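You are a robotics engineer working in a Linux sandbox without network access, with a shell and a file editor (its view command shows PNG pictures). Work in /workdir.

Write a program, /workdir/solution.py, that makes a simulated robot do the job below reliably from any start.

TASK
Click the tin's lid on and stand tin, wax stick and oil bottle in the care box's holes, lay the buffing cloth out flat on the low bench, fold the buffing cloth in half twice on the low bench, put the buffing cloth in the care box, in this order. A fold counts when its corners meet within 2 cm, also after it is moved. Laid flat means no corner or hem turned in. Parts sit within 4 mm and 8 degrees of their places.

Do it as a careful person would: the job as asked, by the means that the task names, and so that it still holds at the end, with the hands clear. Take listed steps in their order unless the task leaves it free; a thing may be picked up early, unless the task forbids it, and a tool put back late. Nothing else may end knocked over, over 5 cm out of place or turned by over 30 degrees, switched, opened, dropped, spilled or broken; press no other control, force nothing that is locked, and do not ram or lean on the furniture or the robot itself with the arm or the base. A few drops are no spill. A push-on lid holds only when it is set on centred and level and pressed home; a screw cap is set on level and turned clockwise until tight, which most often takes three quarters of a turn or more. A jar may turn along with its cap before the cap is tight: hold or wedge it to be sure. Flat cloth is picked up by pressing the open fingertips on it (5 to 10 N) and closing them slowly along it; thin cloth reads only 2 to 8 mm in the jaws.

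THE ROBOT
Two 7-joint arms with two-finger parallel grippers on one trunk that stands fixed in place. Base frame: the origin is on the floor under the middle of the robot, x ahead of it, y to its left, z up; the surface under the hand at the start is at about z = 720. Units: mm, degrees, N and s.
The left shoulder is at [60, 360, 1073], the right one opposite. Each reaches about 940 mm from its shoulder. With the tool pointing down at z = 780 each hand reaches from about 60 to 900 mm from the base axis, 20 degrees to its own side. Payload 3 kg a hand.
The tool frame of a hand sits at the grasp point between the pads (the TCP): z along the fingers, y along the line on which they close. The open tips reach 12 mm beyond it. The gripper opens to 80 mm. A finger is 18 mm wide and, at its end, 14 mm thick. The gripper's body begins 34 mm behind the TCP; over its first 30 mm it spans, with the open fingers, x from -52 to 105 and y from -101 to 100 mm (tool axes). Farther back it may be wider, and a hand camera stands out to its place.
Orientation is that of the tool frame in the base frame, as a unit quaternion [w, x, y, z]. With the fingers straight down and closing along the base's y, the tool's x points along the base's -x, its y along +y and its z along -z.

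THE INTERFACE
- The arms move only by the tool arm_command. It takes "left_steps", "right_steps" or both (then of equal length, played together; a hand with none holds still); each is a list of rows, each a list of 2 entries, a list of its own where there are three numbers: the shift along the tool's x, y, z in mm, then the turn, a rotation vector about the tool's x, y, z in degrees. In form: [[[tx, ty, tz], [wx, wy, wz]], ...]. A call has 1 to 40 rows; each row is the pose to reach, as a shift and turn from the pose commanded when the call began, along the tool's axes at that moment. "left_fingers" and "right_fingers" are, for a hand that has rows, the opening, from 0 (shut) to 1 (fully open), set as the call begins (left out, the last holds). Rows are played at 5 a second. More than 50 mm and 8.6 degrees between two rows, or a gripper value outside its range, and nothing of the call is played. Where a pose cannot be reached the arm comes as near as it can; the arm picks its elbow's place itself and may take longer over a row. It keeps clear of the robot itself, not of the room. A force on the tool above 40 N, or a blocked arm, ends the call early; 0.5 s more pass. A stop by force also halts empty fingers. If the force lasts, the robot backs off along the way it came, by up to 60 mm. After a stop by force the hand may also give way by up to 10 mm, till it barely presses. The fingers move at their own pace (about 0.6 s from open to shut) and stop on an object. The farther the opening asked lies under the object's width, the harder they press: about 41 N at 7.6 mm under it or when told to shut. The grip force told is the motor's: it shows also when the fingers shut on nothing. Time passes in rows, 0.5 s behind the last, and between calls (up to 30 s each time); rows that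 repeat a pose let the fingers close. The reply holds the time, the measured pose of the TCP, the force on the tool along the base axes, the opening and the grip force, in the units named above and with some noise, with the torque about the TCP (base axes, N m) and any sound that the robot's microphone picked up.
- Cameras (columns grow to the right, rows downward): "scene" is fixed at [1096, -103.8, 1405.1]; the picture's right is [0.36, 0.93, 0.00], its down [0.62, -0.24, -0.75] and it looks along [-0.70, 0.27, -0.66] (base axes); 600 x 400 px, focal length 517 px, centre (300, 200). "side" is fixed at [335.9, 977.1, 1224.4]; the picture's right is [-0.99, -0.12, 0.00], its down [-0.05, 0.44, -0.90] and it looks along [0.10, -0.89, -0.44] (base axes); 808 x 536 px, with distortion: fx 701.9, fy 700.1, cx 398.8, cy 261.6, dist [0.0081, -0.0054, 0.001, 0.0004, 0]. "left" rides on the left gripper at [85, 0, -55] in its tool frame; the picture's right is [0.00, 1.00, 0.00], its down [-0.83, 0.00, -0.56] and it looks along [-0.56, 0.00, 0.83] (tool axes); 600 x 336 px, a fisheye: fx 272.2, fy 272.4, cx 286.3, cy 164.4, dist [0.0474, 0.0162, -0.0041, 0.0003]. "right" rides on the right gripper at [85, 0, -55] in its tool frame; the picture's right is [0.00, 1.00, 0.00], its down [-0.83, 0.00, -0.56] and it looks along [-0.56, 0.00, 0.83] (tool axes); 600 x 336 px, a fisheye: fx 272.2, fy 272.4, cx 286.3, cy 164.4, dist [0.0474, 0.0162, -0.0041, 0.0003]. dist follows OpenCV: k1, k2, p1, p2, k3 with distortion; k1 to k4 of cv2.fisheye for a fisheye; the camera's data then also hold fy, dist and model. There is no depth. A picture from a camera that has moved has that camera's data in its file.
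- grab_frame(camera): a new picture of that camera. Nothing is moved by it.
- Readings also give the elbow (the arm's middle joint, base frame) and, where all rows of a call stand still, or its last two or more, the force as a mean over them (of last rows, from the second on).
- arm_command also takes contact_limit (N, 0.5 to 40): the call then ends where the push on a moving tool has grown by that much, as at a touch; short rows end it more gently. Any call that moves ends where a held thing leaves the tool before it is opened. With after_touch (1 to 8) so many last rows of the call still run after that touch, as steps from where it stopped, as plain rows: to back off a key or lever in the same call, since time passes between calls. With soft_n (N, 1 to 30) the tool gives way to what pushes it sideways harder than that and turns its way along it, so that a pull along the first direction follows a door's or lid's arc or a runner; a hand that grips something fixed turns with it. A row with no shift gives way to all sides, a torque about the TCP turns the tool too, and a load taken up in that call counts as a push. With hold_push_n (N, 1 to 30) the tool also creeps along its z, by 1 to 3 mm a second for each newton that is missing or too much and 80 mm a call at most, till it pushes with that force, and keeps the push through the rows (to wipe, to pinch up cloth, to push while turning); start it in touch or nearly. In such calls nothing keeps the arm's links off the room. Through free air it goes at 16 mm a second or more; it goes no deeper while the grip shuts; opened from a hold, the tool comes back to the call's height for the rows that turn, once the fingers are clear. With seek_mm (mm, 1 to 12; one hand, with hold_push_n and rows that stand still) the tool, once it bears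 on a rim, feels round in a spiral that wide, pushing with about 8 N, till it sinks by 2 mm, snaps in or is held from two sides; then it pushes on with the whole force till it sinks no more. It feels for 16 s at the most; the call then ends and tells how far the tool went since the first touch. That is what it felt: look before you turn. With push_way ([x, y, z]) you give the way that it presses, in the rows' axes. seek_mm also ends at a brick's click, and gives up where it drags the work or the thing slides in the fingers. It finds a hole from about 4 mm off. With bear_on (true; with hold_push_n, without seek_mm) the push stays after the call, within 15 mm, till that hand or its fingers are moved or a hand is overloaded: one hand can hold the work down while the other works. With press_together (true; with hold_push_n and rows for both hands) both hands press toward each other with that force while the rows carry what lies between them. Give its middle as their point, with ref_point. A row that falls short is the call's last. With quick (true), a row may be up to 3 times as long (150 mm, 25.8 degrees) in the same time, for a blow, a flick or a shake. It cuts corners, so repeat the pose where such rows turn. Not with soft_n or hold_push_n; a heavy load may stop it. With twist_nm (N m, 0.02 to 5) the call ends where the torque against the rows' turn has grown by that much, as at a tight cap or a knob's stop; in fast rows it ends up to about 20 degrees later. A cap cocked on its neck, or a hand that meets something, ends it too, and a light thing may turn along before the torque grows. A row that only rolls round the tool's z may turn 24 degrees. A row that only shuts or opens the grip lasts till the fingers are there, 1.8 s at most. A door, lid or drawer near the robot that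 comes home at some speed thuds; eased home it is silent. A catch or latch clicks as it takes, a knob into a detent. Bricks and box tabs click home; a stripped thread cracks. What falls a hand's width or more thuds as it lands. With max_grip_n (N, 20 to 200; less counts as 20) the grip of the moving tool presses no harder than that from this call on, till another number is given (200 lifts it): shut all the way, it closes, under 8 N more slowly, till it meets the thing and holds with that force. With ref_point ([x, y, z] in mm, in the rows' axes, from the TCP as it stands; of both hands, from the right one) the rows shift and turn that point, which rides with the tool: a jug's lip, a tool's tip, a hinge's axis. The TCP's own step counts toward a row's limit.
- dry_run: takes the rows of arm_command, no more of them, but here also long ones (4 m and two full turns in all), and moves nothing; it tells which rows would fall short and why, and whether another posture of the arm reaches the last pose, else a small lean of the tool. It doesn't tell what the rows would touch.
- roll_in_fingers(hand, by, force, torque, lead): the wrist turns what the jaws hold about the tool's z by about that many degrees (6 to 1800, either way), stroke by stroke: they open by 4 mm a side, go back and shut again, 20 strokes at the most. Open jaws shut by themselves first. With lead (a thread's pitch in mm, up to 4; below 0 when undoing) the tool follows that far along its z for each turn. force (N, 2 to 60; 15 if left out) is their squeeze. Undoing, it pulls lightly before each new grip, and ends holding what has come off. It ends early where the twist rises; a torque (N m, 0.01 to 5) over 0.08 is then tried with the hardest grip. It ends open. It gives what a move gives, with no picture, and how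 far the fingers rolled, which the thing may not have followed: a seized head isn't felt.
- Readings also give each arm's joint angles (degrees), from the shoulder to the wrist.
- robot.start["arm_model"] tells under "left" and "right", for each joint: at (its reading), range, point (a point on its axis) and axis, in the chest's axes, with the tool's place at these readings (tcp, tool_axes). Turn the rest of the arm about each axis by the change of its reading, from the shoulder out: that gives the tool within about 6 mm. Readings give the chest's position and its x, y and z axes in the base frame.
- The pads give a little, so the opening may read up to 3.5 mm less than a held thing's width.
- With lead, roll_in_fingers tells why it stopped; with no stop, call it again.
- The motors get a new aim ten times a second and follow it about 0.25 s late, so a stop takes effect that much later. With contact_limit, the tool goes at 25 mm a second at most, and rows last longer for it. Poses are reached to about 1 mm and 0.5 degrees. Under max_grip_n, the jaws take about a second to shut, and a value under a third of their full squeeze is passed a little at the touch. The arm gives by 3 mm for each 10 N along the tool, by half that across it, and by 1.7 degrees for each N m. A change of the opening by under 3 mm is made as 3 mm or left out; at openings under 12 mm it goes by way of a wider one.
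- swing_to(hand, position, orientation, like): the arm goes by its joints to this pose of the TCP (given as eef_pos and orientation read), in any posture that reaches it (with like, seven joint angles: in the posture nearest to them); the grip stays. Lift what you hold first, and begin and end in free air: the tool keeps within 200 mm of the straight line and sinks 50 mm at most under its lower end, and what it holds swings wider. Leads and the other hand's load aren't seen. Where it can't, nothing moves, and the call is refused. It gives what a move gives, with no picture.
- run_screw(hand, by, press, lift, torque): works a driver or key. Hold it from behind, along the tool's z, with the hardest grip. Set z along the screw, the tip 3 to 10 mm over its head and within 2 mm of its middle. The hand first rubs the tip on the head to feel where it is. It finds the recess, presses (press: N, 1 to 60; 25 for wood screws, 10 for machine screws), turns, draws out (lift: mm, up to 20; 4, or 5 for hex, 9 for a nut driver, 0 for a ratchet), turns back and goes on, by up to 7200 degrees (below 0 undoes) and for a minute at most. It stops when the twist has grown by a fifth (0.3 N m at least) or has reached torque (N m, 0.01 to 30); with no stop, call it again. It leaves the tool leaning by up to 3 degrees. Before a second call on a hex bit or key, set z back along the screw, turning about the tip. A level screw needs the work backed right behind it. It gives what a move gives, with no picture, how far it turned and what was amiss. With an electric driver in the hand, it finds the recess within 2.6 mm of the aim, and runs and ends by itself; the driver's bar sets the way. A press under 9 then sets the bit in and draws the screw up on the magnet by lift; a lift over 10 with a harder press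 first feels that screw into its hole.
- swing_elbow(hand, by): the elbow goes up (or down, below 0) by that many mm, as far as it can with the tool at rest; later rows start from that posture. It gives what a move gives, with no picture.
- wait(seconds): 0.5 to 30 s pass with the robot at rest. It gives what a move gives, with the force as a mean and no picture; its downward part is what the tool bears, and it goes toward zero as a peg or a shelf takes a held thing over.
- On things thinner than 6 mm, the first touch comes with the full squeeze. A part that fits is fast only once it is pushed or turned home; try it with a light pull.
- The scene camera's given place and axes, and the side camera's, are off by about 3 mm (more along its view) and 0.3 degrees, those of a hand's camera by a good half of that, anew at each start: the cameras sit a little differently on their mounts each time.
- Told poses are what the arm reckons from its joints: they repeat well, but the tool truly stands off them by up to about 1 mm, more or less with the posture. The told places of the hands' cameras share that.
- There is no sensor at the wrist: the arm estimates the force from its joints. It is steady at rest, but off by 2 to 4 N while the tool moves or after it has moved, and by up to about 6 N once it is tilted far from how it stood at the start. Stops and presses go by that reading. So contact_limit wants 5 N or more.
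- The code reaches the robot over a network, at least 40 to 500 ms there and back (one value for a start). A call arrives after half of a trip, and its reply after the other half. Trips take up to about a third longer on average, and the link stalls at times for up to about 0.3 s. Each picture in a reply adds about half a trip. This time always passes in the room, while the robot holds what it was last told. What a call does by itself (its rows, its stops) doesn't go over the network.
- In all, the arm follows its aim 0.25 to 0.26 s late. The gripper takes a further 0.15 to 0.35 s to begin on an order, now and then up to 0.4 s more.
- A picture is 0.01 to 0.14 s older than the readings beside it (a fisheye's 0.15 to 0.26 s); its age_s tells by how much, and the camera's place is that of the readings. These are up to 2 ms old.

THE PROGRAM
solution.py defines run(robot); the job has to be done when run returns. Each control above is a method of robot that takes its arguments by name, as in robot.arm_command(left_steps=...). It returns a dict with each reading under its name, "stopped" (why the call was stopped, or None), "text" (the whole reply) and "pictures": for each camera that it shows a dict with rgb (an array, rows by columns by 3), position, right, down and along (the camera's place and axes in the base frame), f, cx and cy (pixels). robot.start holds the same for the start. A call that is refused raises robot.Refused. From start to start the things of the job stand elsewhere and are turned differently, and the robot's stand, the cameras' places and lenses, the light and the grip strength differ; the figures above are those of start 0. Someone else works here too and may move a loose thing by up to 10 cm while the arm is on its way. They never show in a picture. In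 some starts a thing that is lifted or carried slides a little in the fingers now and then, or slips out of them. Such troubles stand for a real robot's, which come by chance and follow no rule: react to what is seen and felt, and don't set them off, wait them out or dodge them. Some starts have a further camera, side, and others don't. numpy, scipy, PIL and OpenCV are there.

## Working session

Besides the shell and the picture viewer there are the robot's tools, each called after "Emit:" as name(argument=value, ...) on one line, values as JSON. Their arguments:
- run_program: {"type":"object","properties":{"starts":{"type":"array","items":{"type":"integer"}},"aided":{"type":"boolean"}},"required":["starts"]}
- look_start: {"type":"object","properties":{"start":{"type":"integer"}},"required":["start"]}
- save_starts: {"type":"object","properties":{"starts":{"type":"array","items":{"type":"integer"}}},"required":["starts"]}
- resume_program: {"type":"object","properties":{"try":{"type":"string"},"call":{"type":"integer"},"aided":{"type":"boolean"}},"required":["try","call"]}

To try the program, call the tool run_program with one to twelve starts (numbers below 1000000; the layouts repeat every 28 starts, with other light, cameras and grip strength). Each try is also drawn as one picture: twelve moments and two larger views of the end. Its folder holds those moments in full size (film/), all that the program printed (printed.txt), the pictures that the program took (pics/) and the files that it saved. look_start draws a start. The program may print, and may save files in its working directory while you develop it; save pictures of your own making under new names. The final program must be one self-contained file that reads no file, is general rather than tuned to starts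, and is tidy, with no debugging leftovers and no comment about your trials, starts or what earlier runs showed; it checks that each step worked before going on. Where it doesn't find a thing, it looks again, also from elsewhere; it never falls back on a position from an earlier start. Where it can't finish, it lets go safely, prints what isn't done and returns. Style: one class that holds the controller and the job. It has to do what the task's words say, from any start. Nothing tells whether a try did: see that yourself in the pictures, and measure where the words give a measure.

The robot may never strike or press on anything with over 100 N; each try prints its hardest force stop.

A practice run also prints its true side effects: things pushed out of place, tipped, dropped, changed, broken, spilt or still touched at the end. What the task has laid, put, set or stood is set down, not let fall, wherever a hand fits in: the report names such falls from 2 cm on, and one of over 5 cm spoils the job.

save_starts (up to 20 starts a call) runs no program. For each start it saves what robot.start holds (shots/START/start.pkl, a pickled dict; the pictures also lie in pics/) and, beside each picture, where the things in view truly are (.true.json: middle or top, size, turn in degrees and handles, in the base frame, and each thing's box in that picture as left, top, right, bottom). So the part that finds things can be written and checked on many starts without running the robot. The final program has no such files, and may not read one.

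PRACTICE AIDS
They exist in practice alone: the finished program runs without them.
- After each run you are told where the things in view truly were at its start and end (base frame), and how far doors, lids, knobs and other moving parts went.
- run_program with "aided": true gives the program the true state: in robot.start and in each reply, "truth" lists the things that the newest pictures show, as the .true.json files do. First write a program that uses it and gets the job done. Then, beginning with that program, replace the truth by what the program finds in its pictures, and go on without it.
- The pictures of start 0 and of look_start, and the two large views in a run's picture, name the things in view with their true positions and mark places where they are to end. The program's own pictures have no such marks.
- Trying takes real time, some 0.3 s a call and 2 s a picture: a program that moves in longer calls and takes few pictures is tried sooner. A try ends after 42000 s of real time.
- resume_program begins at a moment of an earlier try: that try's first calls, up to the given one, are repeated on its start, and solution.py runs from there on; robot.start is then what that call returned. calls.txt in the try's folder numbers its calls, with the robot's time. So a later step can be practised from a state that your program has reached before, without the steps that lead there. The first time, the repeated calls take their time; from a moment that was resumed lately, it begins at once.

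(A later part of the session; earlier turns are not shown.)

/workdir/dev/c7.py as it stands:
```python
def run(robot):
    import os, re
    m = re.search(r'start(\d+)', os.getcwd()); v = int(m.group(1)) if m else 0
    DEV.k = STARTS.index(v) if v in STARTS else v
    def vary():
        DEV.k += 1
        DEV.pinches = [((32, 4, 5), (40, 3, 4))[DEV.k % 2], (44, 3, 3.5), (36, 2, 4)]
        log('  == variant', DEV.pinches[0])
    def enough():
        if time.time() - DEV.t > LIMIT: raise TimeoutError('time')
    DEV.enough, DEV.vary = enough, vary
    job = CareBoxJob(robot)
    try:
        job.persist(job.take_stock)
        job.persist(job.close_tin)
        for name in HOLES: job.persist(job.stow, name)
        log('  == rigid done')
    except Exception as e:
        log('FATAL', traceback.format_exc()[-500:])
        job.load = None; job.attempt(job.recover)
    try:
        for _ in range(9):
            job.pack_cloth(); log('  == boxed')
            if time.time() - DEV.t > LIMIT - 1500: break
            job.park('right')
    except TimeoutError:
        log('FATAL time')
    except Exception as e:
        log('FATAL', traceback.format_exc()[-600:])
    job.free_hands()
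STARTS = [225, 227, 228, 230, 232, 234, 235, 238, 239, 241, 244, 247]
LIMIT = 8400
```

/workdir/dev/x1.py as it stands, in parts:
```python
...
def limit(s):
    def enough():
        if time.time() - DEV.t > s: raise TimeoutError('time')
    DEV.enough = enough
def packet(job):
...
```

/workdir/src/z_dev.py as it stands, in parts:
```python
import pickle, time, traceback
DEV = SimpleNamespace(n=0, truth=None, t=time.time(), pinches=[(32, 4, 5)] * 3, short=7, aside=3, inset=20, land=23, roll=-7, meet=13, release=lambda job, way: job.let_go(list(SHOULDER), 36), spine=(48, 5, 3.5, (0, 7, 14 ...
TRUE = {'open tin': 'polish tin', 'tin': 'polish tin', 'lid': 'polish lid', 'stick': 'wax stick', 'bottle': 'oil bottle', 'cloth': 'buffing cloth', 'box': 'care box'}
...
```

```bash
cd /workdir; cat src/g_rigid.py
```

```text
    # ---------------------------------------------------------------- finding the box and the things

    def in_box(self, x, y, z):
        return self.box.middle + self.box.axes @ (x, y, z)

    def seat(self, name):
        return self.in_box(*HOLES[name][:2], FLOOR + height(name) / 2)

    def in_hole(self, name, pose):
        return name in HOLES and tilt(pose) < 1 and np.linalg.norm(pose.middle - self.seat(name)) < 5

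    def find_box(self):
        """Finds the box, and how far the left camera sits off its told place; tells whether the box has been moved."""
        self.park('right')
        old = self.box
        stowed = [name for name, pose in self.things.items() if self.in_hole(name, pose)]
        targets = [(540, 60), (540, -120), (560, 240), (660, 60), (440, 0)]
        for target in [None, old.middle + (30, 80, 0), *targets] if old else targets:
            box = old if target is None else spot_box(self.overlook(at(target, INSERT), 440, 180))
            if not box:
                continue
            over = box.middle + box.axes @ (5, 116, INSERT + 150 + (60 if self.load else 0))
            box, error, contrast = fit_box([self.look('left', (over, tool(side))) for side in (235, 145, 55)], box)
            log('box', box.middle.round(1), round(azimuth(box.axes[:, 0]), 1), 'camera', error.round(1), 'contrast %.2f' % contrast)  #D
            if contrast > 0.5:
                self.box = box
                self.bench = at(box.middle, BENCH) if old is None else self.bench
                self.camera_error['left'] += error
                self.things.update({name: SimpleNamespace(middle=self.seat(name), axes=box.axes) for name in stowed})
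                return old is None or np.linalg.norm(box.middle - old.middle) > 5
        raise RuntimeError('the care box was not found')

    def box_in_place(self, picture):
        box, _, contrast = fit_box([picture], self.box)
        shift = box.middle + 116 * box.axes[:, 1] - self.in_box(0, 116, 0)
        log('    box check', shift.round(1), 'contrast %.2f' % contrast)  #D
        return contrast > 0.3 and np.linalg.norm(shift) < 5

    def survey(self, names, around=None):
        """Looks for things from three sides: all over the board and the bench, or close round a point."""
        self.rise('left', 880)
        self.unwind('left')
        if around is None:
            views = [(self.in_box(-20, 200, BOARD), 320, 90, 30), (self.in_box(0, 200, BOARD), 320, 180, 30),
                     (self.in_box(50, 150, BOARD), 430, 180, 0)]
        else:
            views = [(around, 260, 80, 15), (around, 260, 190, 15), (around, 280, 135, -10),
                     (around, 300, 180, 35), (around, 300, 120, 35)]
        poses = [pose for pose in (self.viewpoint(*view) for view in views) if at_ease('left', pose)][:3]
        pictures = [self.look('left', pose) for pose in poses if self.can_follow('left', [pose])][::-1]
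        for name in names:
            self.things.pop(name, None)
        for name in sorted(names, key=list(PROFILES).index):
            pose = search(name, pictures, self.box, self.things) if len(pictures) > 1 else None
            dev_thing(self, name, pose, 'survey')  #D
            if pose and pose.match > {'lid': 0.5, 'bottle': 0.03}.get(name, 0.08):
                self.things[name] = pose

    def find(self, name):
        """Makes sure that a thing's place is known; unless it stands upright, it is looked at from close by."""
        for around in (None, self.in_box(-60, 330, BOARD), self.in_box(200, 200, BOARD), self.in_box(0, 0, BOARD)):
            if name not in self.things:
                self.survey([name], around)
        if name in self.things and tilt(self.things[name]) > 1:
            self.survey([name], self.things[name].middle)
        if name not in self.things:
            raise RuntimeError(f'the {name} was not found')
        return self.things[name]

    def confirm(self, name, picture):
        """Refits a thing in a close picture, and tells how far it moved; forgets it if it is no longer there."""
        old = self.things.pop(name)
        middle, spread = old.middle, np.array([4, 4, 0, 0, 0, 8])
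        if tilt(old) < 1:
            middle = at(middle, terrain(self.box, outside(name, old)).max() + height(name) / 2)
        above = RIM - 4 if self.in_hole(name, old) else 0
        pose = climb(matcher(name, [picture], 4, self.things, above=above), middle, old.axes, spread)
        pose = climb(matcher(name, [picture], 1.5, self.things, above=above), pose.middle, pose.axes, spread / 4, 8, 30)
        dev_thing(self, name, pose, 'confirm')  #D
        if pose.match < {'lid': 0.6, 'bottle': 0.08}.get(name, 0.15):
            raise RuntimeError(f'the {name} is no longer in its place')
        self.things[name] = pose
        return np.linalg.norm(pose.middle - old.middle)

    def obstacles(self, name, pose, ground):
        """Points of what stands round a pose, but for the named thing and the ground that it rests on."""
        points = grid(pose[0] - 250, pose[0] + 250, 0, 3).reshape(-1, 3)
        points[:, 2] = terrain(self.box, points)
        level = points[:, 2] <= ground + 1
        points[level & (np.linalg.norm(points[:, :2] - pose[0][:2], axis=1) < 75), 2] -= 10
        keep = ~level | (np.arange(len(points)) % 7 == 0)
        return np.vstack([points[keep]] + [outside(other, p) for other, p in self.things.items() if other != name])

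    def choose(self, hand, name, poses, width, ground, before=(), enough=8):
        """Of some poses, the first that is clear enough of all else and in reach; failing that, the clearest."""
        gaps = [min(hand_gap(pose, width, self.obstacles(name, pose, ground)), enough) for pose in poses]
        order = [k for k in np.argsort(np.negative(gaps), kind='stable') if gaps[k] > 0.5 and at_ease(hand, poses[k])]
        for k in order[:10]:
            if self.can_follow(hand, [*before, raised(poses[k], 100), poses[k]]):
                log('   chose', k, 'gap %.1f' % gaps[k], 'side %.0f' % twist(hand, *poses[k])[1])  #D
                return poses[k]
        return None

    # ---------------------------------------------------------------- picking and placing

    def grip_poses(self, name, lean=0):
        """Ways to take a thing: from above if it stands, else across it with the hand leaning toward its top."""
        thing = self.things[name]
        axis = thing.axes[:, 2]
        if tilt(thing) < 1:
            point = thing.middle + (GRIP_HEIGHT[name] - height(name) / 2) * UP
            sides = np.arange(45, 300, 15.0) if name != 'stick' else azimuth(thing.axes[:, 0]) + np.arange(0, 360, 90)
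            return [(point, tool(side)) for side in sorted(sides, key=lambda side: abs(wrap(side - 165)))]
        lowest = outside(name, thing)[:, 2].min() + 14.5 + 9 * np.sin(np.radians(lean))
        highest = height(name) - 12 if squat(name) else min(height(name) - 18, 54)
        points = [thing.middle + axis * (up - height(name) / 2) for up in (highest, highest - 14, 16)]
        return [(at(point, max(point[2], lowest)), tool(azimuth(axis) + flip, lean, azimuth(-axis)))
                for point in points[:1 if squat(name) else 3] for flip in (0, 180)]

    def ground_under(self, name):
        return terrain(self.box, outside(name, self.things[name])).min()

    def pick(self, hand, name, grip):
        """Takes a thing by the given pose, which follows the thing if a last look shows it a little elsewhere."""
        width = 2 * radius(name)
        self.rise(hand, 865)
        hover = raised(grip, max(outside(name, self.things[name])[:, 2].max() + 45 - grip[0][2], 60))
        old = self.things[name]
        axes = grip[1] if tilt(old) < 50 else tool(twist(hand, *grip)[1])
        self.move({hand: (at(grip[0], max(hover[0][2], 865)), axes)}, {hand: (hover[0], axes)}, rest=2, fingers={hand: 80})
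        if self.confirm(name, self.picture(hand)) > 12:
            raise RuntimeError(f'the {name} has been moved')
        thing = self.things[name]
        spin = thing.axes @ old.axes.T if name == 'stick' or tilt(thing) > 1 else np.eye(3)
        grip = thing.middle + spin @ (grip[0] - old.middle), spin @ grip[1]
        self.settle(hand, raised(grip, 32), fingers={hand: min(width + 18, 80)})
        if self.move({hand: grip}, step=8, contact_limit=8):
            self.things.pop(name)
            raise RuntimeError(f'the fingers met something on the way to the {name}')
        self.stay([hand], 3, 0)
        del self.things[name]
        if abs(self.opening(hand) - width + 1) > 5:
            raise RuntimeError(f'the {name} is not in the fingers')
        position, axes = self.pose(hand)
        middle = (thing.middle - position) @ axes * (1, 0, 1)
        self.load = SimpleNamespace(name=name, hand=hand, middle=middle, axes=axes.T @ thing.axes)

    def holding_at(self, middle, axes):
        """The hand's pose, turned as given, that puts the middle of its load at a point."""
        return middle - axes @ self.load.middle, axes

    def carry(self, pose, over=0):
        """Carries the load to a pose, clear of what stands on the way."""
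        hand, name = self.load.hand, self.load.name
        start = self.aim[hand]
        way = np.linspace(start[0], pose[0], 20)
        tops = [outside(other, thing)[:, 2].max() for other, thing in self.things.items()
                if np.linalg.norm(way[:, :2] - thing.middle[:2], axis=1).min() < 85]
        z = max(max([RIM, *tops]) + 14 + GRIP_HEIGHT[name], 820, start[0][2] + over)
        self.move({hand: (at(start[0], z), start[1])}, {hand: (at(pose[0], max(z, pose[0][2])), pose[1])},
                  {hand: pose}, step=30, rest=2)

    def release(self, spare=20):
        hand, self.load = self.load.hand, None
        self.stay([hand], 2, min(self.opening(hand) + spare, 80))
        position, axes = self.aim[hand]
        self.move({hand: (position - 35 * axes[:, 2], axes)}, step=12)

    def set_down(self, pose):
        """Sets the load down at a pose, by touch, and lets go."""
        hand, name = self.load.hand, self.load.name
        self.carry(raised(pose, 15))
        self.move({hand: raised(pose, -12)}, step=4, contact_limit=6)
        position, axes = self.pose(hand)
        self.things[name] = SimpleNamespace(middle=position + axes @ self.load.middle, axes=axes @ self.load.axes)
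        self.release()

    def free_spots(self, name):
        """Places on the bench in front of the board that the left hand reaches with ease."""
        spots = [self.in_box(x, y, BENCH) for x in (215, 245, 275) for y in (150, 200, 100, 50, 0, -50)]
        spots = [spot for spot in spots if np.linalg.norm(spot[:2] - SHOULDER['left']) < 775
                 and all(np.linalg.norm(spot[:2] - p.middle[:2]) > 90 for o, p in self.things.items() if o != name)]
        return sorted(spots, key=lambda spot: np.linalg.norm(spot[:2] - SHOULDER['left']) > 730)

    def resting_poses(self, name, grip, lean, sides):
        """Poses of a hand with this grip that rest the thing on a free spot, leaning as given toward each side."""
        thing = self.things[name]
        axis = thing.axes[:, 2]
        spin = azimuth(axis) if tilt(thing) > 1 else azimuth(grip[1][:, 0])
        tip = turn(heading(spin + 90), lean - tilt(thing))
        lowest = ((outside(name, thing) - grip[0]) @ tip.T)[:, 2].min()
        poses = []
        for spot in self.free_spots(name):
            for side in sides:
                change = turn(UP, side - spin) @ tip
                poses.append((at(spot + change @ (grip[0] - thing.middle), BENCH - lowest), change @ grip[1]))
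        return poses

    def stand_up(self, name, make_room=True):
        """Moves a thing to a free spot: upright if a hand can manage that, else lying so that it can next time.
        If no hand gets at it, its neighbour is moved instead."""
        slope, width, ground = tilt(self.things[name]), 2 * radius(name) + 18, self.ground_under(name)
        rock = 22 if squat(name) else 0
        if slope < 50:
            ways = [(hand, min(slope, lean), 0, range(55, 415, 45)) for hand in SHOULDER for lean in (30, 15, 0)]
        else:
            ways = [('left', 24, rock, (55, 40, 70)), ('left', 0, 90, (55,)), ('right', 0, 90, (55, 145, 190))]
        self.unwind('left')
        for hand, lean, end_lean, sides in ways:
            if hand == 'right':
                self.park('left')
            for option in self.grip_poses(name, lean)[:1 if end_lean < 90 < 2 * slope else 6]:
                grip = self.choose(hand, name, [option], width, ground, enough=3)
                rest = grip and self.choose(hand, name, self.resting_poses(name, grip, end_lean, sides), width, BENCH,
                                            [raised(grip, 100)])
                if rest:
                    self.pick(hand, name, grip)
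                    self.set_down(rest)
                    if hand == 'right':
                        self.park(hand)
                    return self.survey([name], self.things[name].middle)
        for other, pose in self.things.items():
            if make_room and not self.in_hole(other, pose) and 0 < np.linalg.norm(pose.middle - self.things[name].middle) < 130:
                return self.stand_up(other, False)
        self.things.pop(name)
        raise RuntimeError(f'no hand can get at the {name}')

    def standing(self, name, firmly=False):
        """Has a thing stand upright in the left hand's reach, and if asked wholly on one level, as it must to be pressed on."""
        for _ in range(5):
            thing = self.find(name)
            ring = thing.middle + (radius(name) - 2) * np.array([heading(a) for a in range(0, 360, 20)])
            handy = at_ease('left', (at(thing.middle, 880), tool(180)))
            if tilt(thing) < 1 and handy and not (firmly and np.ptp(terrain(self.box, ring)) > 0):
                return
            self.stand_up(name)
        raise RuntimeError(f'the {name} does not stand')

    def take(self, name):
        self.unwind('left')
        grip = self.choose('left', name, self.grip_poses(name), 2 * radius(name) + 18, self.ground_under(name))
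        if grip is None:
            self.things.pop(name)
            raise RuntimeError(f'the left hand cannot get at the {name}')
        self.pick('left', name, grip)

    def put_aside(self):
        """Sets the load down on a free spot, turned as it is."""
        hand, name = self.load.hand, self.load.name
        axes = self.aim[hand][1]
        lowest = outside(name, SimpleNamespace(middle=0, axes=axes @ self.load.axes))[:, 2].min()
        poses = [self.holding_at(at(spot, BENCH - lowest), axes) for spot in self.free_spots(name)]
        pose = self.choose(hand, name, poses, 2 * radius(name) + 18, BENCH)
        if pose is None:
            raise RuntimeError(f'there is no free spot for the {name}')
        self.set_down(pose)

    # ---------------------------------------------------------------- lid, tin, wax stick and bottle

    def over_tin(self, axes):
        """The hand's pose, turned as given, with the lid in it home on the tin."""
        rise = height('tin') - height('open tin') / 2 - height('lid') / 2
        return self.holding_at(self.things['open tin'].middle + rise * UP, axes)

    def press_lid(self, home):
        """Sets the lid on, feels for the rim if it sits high, and presses; tells whether it clicked."""
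        self.settle('left', raised(home, 16))
        self.sounds = ''
        self.move({'left': raised(home, -6)}, step=3, contact_limit=6)
        log('   lid touch', (self.pose('left')[0] - home[0]).round(1))  #D
        touch = self.pose('left')[0][2]
        if touch > home[0][2] + 4:
            self.stay(['left'], 3, hold_push_n=10, seek_mm=4)
            log('   lid seek', (self.pose('left')[0] - home[0]).round(1))  #D
        if 'snap' not in self.sounds and self.pose('left')[0][2] < max(home[0][2] + 6.5, touch - 4):
            self.stay(['left'], 8, hold_push_n=30)
            if 'snap' not in self.sounds:
                self.move({'left': raised(self.aim['left'], -16)}, step=1, contact_limit=40)
        log('   lid pressed', (self.pose('left')[0] - home[0]).round(1), self.sounds)  #D
        return 'snap' in self.sounds

    def close_tin(self):
        """Clicks the lid on, and is left holding the shut tin by it."""
        self.standing('open tin', firmly=True)
        self.standing('lid')
        self.take('lid')
        side = azimuth(self.aim['left'][1][:, 0])
        sides = sorted(np.arange(45, 300, 15.0), key=lambda s: abs(wrap(s - side)))
        home = self.choose('left', 'open tin', [self.over_tin(tool(s)) for s in sides], 70, BOARD)
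        if home is None:
            raise RuntimeError('the lid cannot be brought over the tin')
        for shift in (0, 2.5, -2.5):
            self.carry(raised(home, 70))
            if self.confirm('open tin', self.picture('left')) > 12:
                raise RuntimeError('the tin has been moved')
            home = self.over_tin(home[1])
            if self.press_lid((home[0] + shift * home[1][:, 0], home[1])):
                position, axes = self.pose('left')
                self.load.name, self.lid_on = 'tin', True
                self.load.middle = (self.things.pop('open tin').middle + 2 * UP - position) @ axes * (1, 0, 1)
                self.load.middle[2] = GRIP_HEIGHT['tin'] - height('tin') / 2
                return self.move({'left': raised(self.aim['left'], 30)})
        raise RuntimeError('the lid did not click')

    def over_hole(self, name):
        """The hand's pose with its load in the hole."""
        axes = self.aim['left'][1]
        if name == 'stick':
            spins = wrap(azimuth(self.box.axes[:, 0]) - azimuth((axes @ self.load.axes)[:, 0]) + np.arange(0, 360, 90))
        else:
            spins = np.arange(-180, 180, 6.0)
        poses = [self.holding_at(self.seat(name), turn(UP, spin) @ axes) for spin in sorted(spins, key=abs)]
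        home = self.choose('left', name, poses, self.opening('left') + 7, FLOOR, enough=3)
        if home is None:
            raise RuntimeError(f'the {name} cannot be brought over its hole')
        return home

    def stow(self, name):
        """Stands a thing in its hole."""
        if not self.load:
            if self.in_hole(name, self.find(name)):
                return
            self.standing(name)
            self.take(name)
        home, depth = self.over_hole(name), INSERT - FLOOR
        self.carry(raised(home, depth + 30))
        if not self.box_in_place(self.picture('left')):
            self.rise('left', 950)
            self.take_stock()
            home = self.over_hole(name)
            self.carry(raised(home, depth + 30))
        self.settle('left', raised(home, depth + 6))
        self.move({'left': raised(home, -6)}, step=3, contact_limit=6)
        log('   insert', name, (self.pose('left')[0] - home[0]).round(1))  #D
        if self.pose('left')[0][2] > home[0][2] + 5:
            self.stay(['left'], 3, hold_push_n=8, seek_mm=4)
            log('   seek', name, (self.pose('left')[0] - home[0]).round(1))  #D
        if self.pose('left')[0][2] > home[0][2] + 10:
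            raise RuntimeError(f'the {name} did not go into its hole')
        self.things[name] = SimpleNamespace(middle=self.seat(name), axes=self.box.axes)
        self.release(7)
        self.move({'left': raised(home, 70)}, rest=2, fingers={'left': 80})
        self.confirm(name, self.picture('left'))
        if not self.in_hole(name, self.things[name]):
            del self.things[name]
            raise RuntimeError(f'the {name} does not stand in its hole')
```

```bash
cd /workdir && sed -n 110,249p src/d_see.py; cat dev/story.sh; cat dev/errs.py
```

```text
    views = []
    for picture in pictures:
        covered = np.zeros_like(picture['clear'])
        for other, pose in (others or {}).items():
            hull = cv2.convexHull(project(picture, outside(other, pose)).round().astype(np.int32))
            cv2.fillConvexPoly(covered, hull, 1)
            cv2.polylines(covered, [hull], True, 1, 3)
        images = [np.minimum(evidence(picture, k), 1 - 1.2 * covered) if box else evidence(picture, k) * (1 - covered)
                  for k in kinds]
        stack = np.vstack([cv2.GaussianBlur(image, (0, 0), 0.3 + 0.3 * step) for image in images])
        views.append((picture, stack, picture['clear'] * (1 - covered)))

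    def rate(middles, axes):
        axes = axes.astype(np.float32).transpose(0, 2, 1)
        where, facing = points @ axes + middles[:, None].astype(np.float32), normals @ axes
        facing *= where[..., 2:] > above
        score, best = 0, 0
        for picture, stack, clear in views:
            rows, columns = clear.shape
            sight = picture['position'].astype(np.float32) - where
            distance = np.linalg.norm(picture['position'] - middles, axis=1, keepdims=True)
            area = np.maximum(np.einsum('ijk,ijk->ij', facing, sight), 0) * picture['f'] ** 2 / distance ** 3
            pixels = np.clip(project(picture, where), 0, (columns - 1, rows - 1)).astype(np.float32)
            best += (area * sample(clear, pixels)).sum(1)
            pixels[..., 1] += rows * kind
            score += (area * sample(stack, pixels)).sum(1)
        if box:
            gaps = np.sort(where[:, ::3, 2] - terrain(box, where[:, ::3]), axis=1)
            score -= 0.02 * best * (np.clip(gaps[:, 0] - 5, 0, 20) + np.clip(-gaps[:, gaps.shape[1] // 12] - 4, 0, 20))
        return score, best
    return rate


def climb(rate, middle, axes, spread, rounds=14, count=50):
    """The best pose nearby; spread gives the mm along and the degrees about x, y and z that are searched."""
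    random = np.random.default_rng(0)
    mean, covariance = np.zeros(6), np.eye(6)
    for _ in range(rounds):
        tries = random.multivariate_normal(mean, covariance, count)
        steps = tries * spread
        turns = Rotation.from_rotvec(steps[:, 3:], degrees=True).as_matrix()
        good = tries[np.argsort(-rate(middle + steps[:, :3], turns @ axes)[0])[:count // 5]]
        covariance = 0.4 * covariance + 0.6 * (good - mean).T @ (good - mean) / len(good)
        mean = good.mean(0)
    mean = mean * spread
    middle, axes = middle + mean[:3], Rotation.from_rotvec(mean[3:], degrees=True).as_matrix() @ axes
    score, best = (value[0] for value in rate(middle[None], axes[None]))
    return SimpleNamespace(middle=middle, axes=axes, score=score, match=score / max(best, 100))


def search(name, pictures, box, others):
    """Finds a thing, standing, leaning or lying, in pictures taken from two places or more."""
    plane = grid(box.middle - (230, 230, 0), box.middle + (400, 650, 0), BOARD + 15, 3)
    peaks = []
    for colour in TELLTALES[name]:
        for picture in pictures[:2]:
            heat = np.maximum(sample(evidence(picture, colour), project(picture, plane)), 0)
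            heat = cv2.GaussianBlur(heat, (0, 0), 3)
            spots = np.argwhere((heat == cv2.dilate(heat, np.ones((13, 13)))) & (heat > 0.15))
            peaks += [plane[i, j] for i, j in sorted(spots, key=lambda s: -heat[s[0], s[1]])[:10]]
    random = np.random.default_rng(0)
    rough, rate = matcher(name, pictures, 8, others, box), matcher(name, pictures, 4, others, box)
    found = []
    for lean in (0, 30, 90, 180) if squat(name) else (0, 90):
        guesses = []
        for peak in peaks:
            axes = Rotation.from_euler('ZY', [(a, lean) for a in random.uniform(0, 360, 150)], degrees=True).as_matrix()
            middles = peak + random.normal(0, 0.12 * height(name) + 6, (150, 3))
            middles[:, 2] = terrain(box, middles) + (radius(name) if lean == 90 else height(name) / 2)
            score = rough(middles, axes)[0]
            guesses.append((score.max(), middles[score.argmax()], axes[score.argmax()]))
        for _, middle, axes in sorted(guesses, key=lambda guess: -guess[0])[:3]:
            pose = climb(rate, middle, axes, (6, 6, 4, 12, 12, 20) if lean % 180 else (6, 6, 4, 0, 0, 20))
            if lean == 0 or (tilt(pose) > 15 if squat(name) else 50 < tilt(pose) < 130):
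                found.append((pose.score * (1.15 if lean == 0 else 1), pose))
    return max(found, key=lambda entry: entry[0], default=(0, None))[1]


def shades(picture):
    """Two images: one is high on the wood round the holes and low in them, one is high on the tops of the walls."""
    return np.moveaxis(picture['rgb'].astype(np.float32) @ np.array([[1, 0], [0, 0], [-0.7, 1]], np.float32), -1, 0)


def spot_box(picture):
    """The box's rough pose, by the thin light lines that the tops of its walls make; None if it is not to be seen."""
    plane = grid((50, -700), (1050, 600), RIM, 2.5)
    pixels = project(picture, plane)
    view = np.log(sample(shades(picture)[1], pixels) + 10)
    lines = np.tanh(4 * cv2.morphologyEx(view, cv2.MORPH_TOPHAT, np.ones((7, 7)))) * sample(picture['clear'], pixels)
    lines -= cv2.GaussianBlur(lines, (0, 0), 6)
    patch = grid((-200, -200), (200, 200), 0, 2.5)
    best = 0.12, None
    for yaw in range(-42, 43, 2):
        axes = turn(UP, yaw)
        x, y, _ = np.moveaxis(patch @ axes, -1, 0)
        walls = (abs(x) < 120) & (abs(y) < 157.5) & ((abs(x) > 112) | (abs(y) > 149.5) | (abs(y - 78.7) < 4))
        likeness = cv2.matchTemplate(lines, walls.astype(np.float32) / walls.sum().item(), cv2.TM_CCORR)
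        i, j = np.unravel_index(likeness.argmax(), likeness.shape)
        if likeness[i, j] > best[0]:
            best = likeness[i, j], SimpleNamespace(middle=at(plane[i, j] + 200, 0), axes=axes)
    log('    spot %.2f' % best[0])  #D
    return best[1]


def box_edges():
    """Points on the rims of the holes and on the edges of the walls' tops, with the ways to their light sides."""
    rims, walls = [], []
    for name, (x, y, half) in HOLES.items():
        for angle in np.arange(0, 360, 7.5) + 3.75:
            normal = heading(90 * round(angle / 90) if name == 'stick' else angle)
            rims.append(((x, y, INSERT) + half * heading(angle) / (heading(angle) @ normal), normal))
    for sign in (-1, 1):
        for edge in (-1, 1):
            walls += [((x, 116 + 37.3 * sign + 4 * edge, RIM), (0, -edge, 0)) for x in range(-105, 106, 7)]
            walls += [((116 * sign + 4 * edge, y, RIM), (-edge, 0, 0)) for y in (*range(88, 145, 3), *range(0, 70, 6))]
    return [np.array(edges, float).swapaxes(0, 1) for edges in (rims, walls)]


def fit_box(pictures, box):
    """Fits the box in close pictures. If they are several, taken with the hand turned differently, they also tell how
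    far the camera sits off its told place. Gives the box's pose, that error and the contrast at the walls."""
    edges = box_edges()

    def contrasts(v, images, width):
        error, totals = np.append(v[3:], (0, 0)), np.zeros((2, 2))
        for picture, pair in zip(pictures, images):
            for total, image, (points, normals) in zip(totals, pair, edges):
                sides = np.stack([points + width * normals, points - width * normals]) @ turn(UP, v[2]).T + at(v, 0)
                pixels = project(picture, sides - error[0] * picture['right'] - error[1] * picture['down'])
                (light, dark), seen = sample(image, pixels), sample(picture['clear'], pixels).min(0)
                total += seen @ np.tanh((light - dark) / 50), seen.sum()
        return totals[:, 0] / np.maximum(totals[:, 1], 60)

    v = np.array([*box.middle[:2], azimuth(box.axes[:, 0]), 0, 0][:5 if len(pictures) > 1 else 3])
    for width in (4, 2, 1.5):
        images = [[cv2.GaussianBlur(image, (0, 0), 0.6 * width) for image in shades(picture)] for picture in pictures]
        simplex = v + np.vstack([0 * v, np.eye(len(v)) * width / 2])
        v = minimize(lambda w: -contrasts(w, images, width) @ (1, 0.3), v, method='Nelder-Mead',
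                     options={'initial_simplex': simplex, 'xatol': 0.03}).x
    return SimpleNamespace(middle=at(v, 0), axes=turn(UP, v[2])), v[3:], contrasts(v, images, 4)[1]
#!/bin/bash
for d in "$@"; do echo "== $d $(head -1 $d/log.txt | cut -c9-)"; grep -E "sheet|ERROR|apex|FATAL|  == " $d/log.txt | sed -e 's/TRUE open/T/' -e 's/  sheet area/ s/' -e 's/ top [0-9]*//' -e 's/ diag.*\] z/ z/' | cut -c1-140; done
import sys,re
pat=sys.argv[1]
for d in sys.argv[2:]:
    L=open(d+'/log.txt').read().split('\n'); last=None; stage=''
    n=0
    for i,l in enumerate(L):
        if '==' in l or 'sheet area' in l or 'handle' in l or 'apex' in l or 'span' in l or 'tidy' in l or 'smooth' in l: stage=l.strip()[:22]
        if l.startswith('ERROR') and re.search(pat,l):
            prev=[x for x in L[max(0,i-3):i] if x.startswith('  #')]
            key=(l[:30],stage)
            if key==last: continue
            last=key; n+=1
            if n>5: break
            p=[x for x in prev if 'reach' in x or 'stopped' in x] or prev
            print(d[-3:], stage,'|', l[6:28],'|', re.sub(r'rt=\d+ ','',p[-1].strip())[:190] if p else '')
```

```bash
cd /workdir && sed -i 's/short=7, aside=3/short=9, aside=3/' src/z_dev.py && python - <<'EOF'
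p='dev/c7.py'; s=open(p).read()
import re
s=re.sub(r"    def vary\(\):\n(        .*\n)+", "", s)
s=s.replace("DEV.enough, DEV.vary = enough, vary","DEV.enough = enough")
s=s.replace("STARTS = [225, 227, 228, 230, 232, 234, 235, 238, 239, 241, 244, 247]","STARTS = [252, 254, 255, 256, 257, 258, 260, 261, 263, 264, 269, 273]").replace("LIMIT = 8400","LIMIT = 5600")
open(p,'w').write(s)
EOF
cat dev/c7.py | head -14; dev/build.sh dev/c7.py; python dev/names.py; cp -r src dev/src_091; df -h /workdir | tail -1
```

```text
def run(robot):
    import os, re
    m = re.search(r'start(\d+)', os.getcwd()); v = int(m.group(1)) if m else 0
    DEV.k = STARTS.index(v) if v in STARTS else v
    def enough():
        if time.time() - DEV.t > LIMIT: raise TimeoutError('time')
    DEV.enough = enough
    job = CareBoxJob(robot)
    try:
        job.persist(job.take_stock)
        job.persist(job.close_tin)
        for name in HOLES: job.persist(job.stow, name)
missing attrs set() unused methods set()
unused globals {'run'}
/dev/vda        252G   11G   72G  13% /
```

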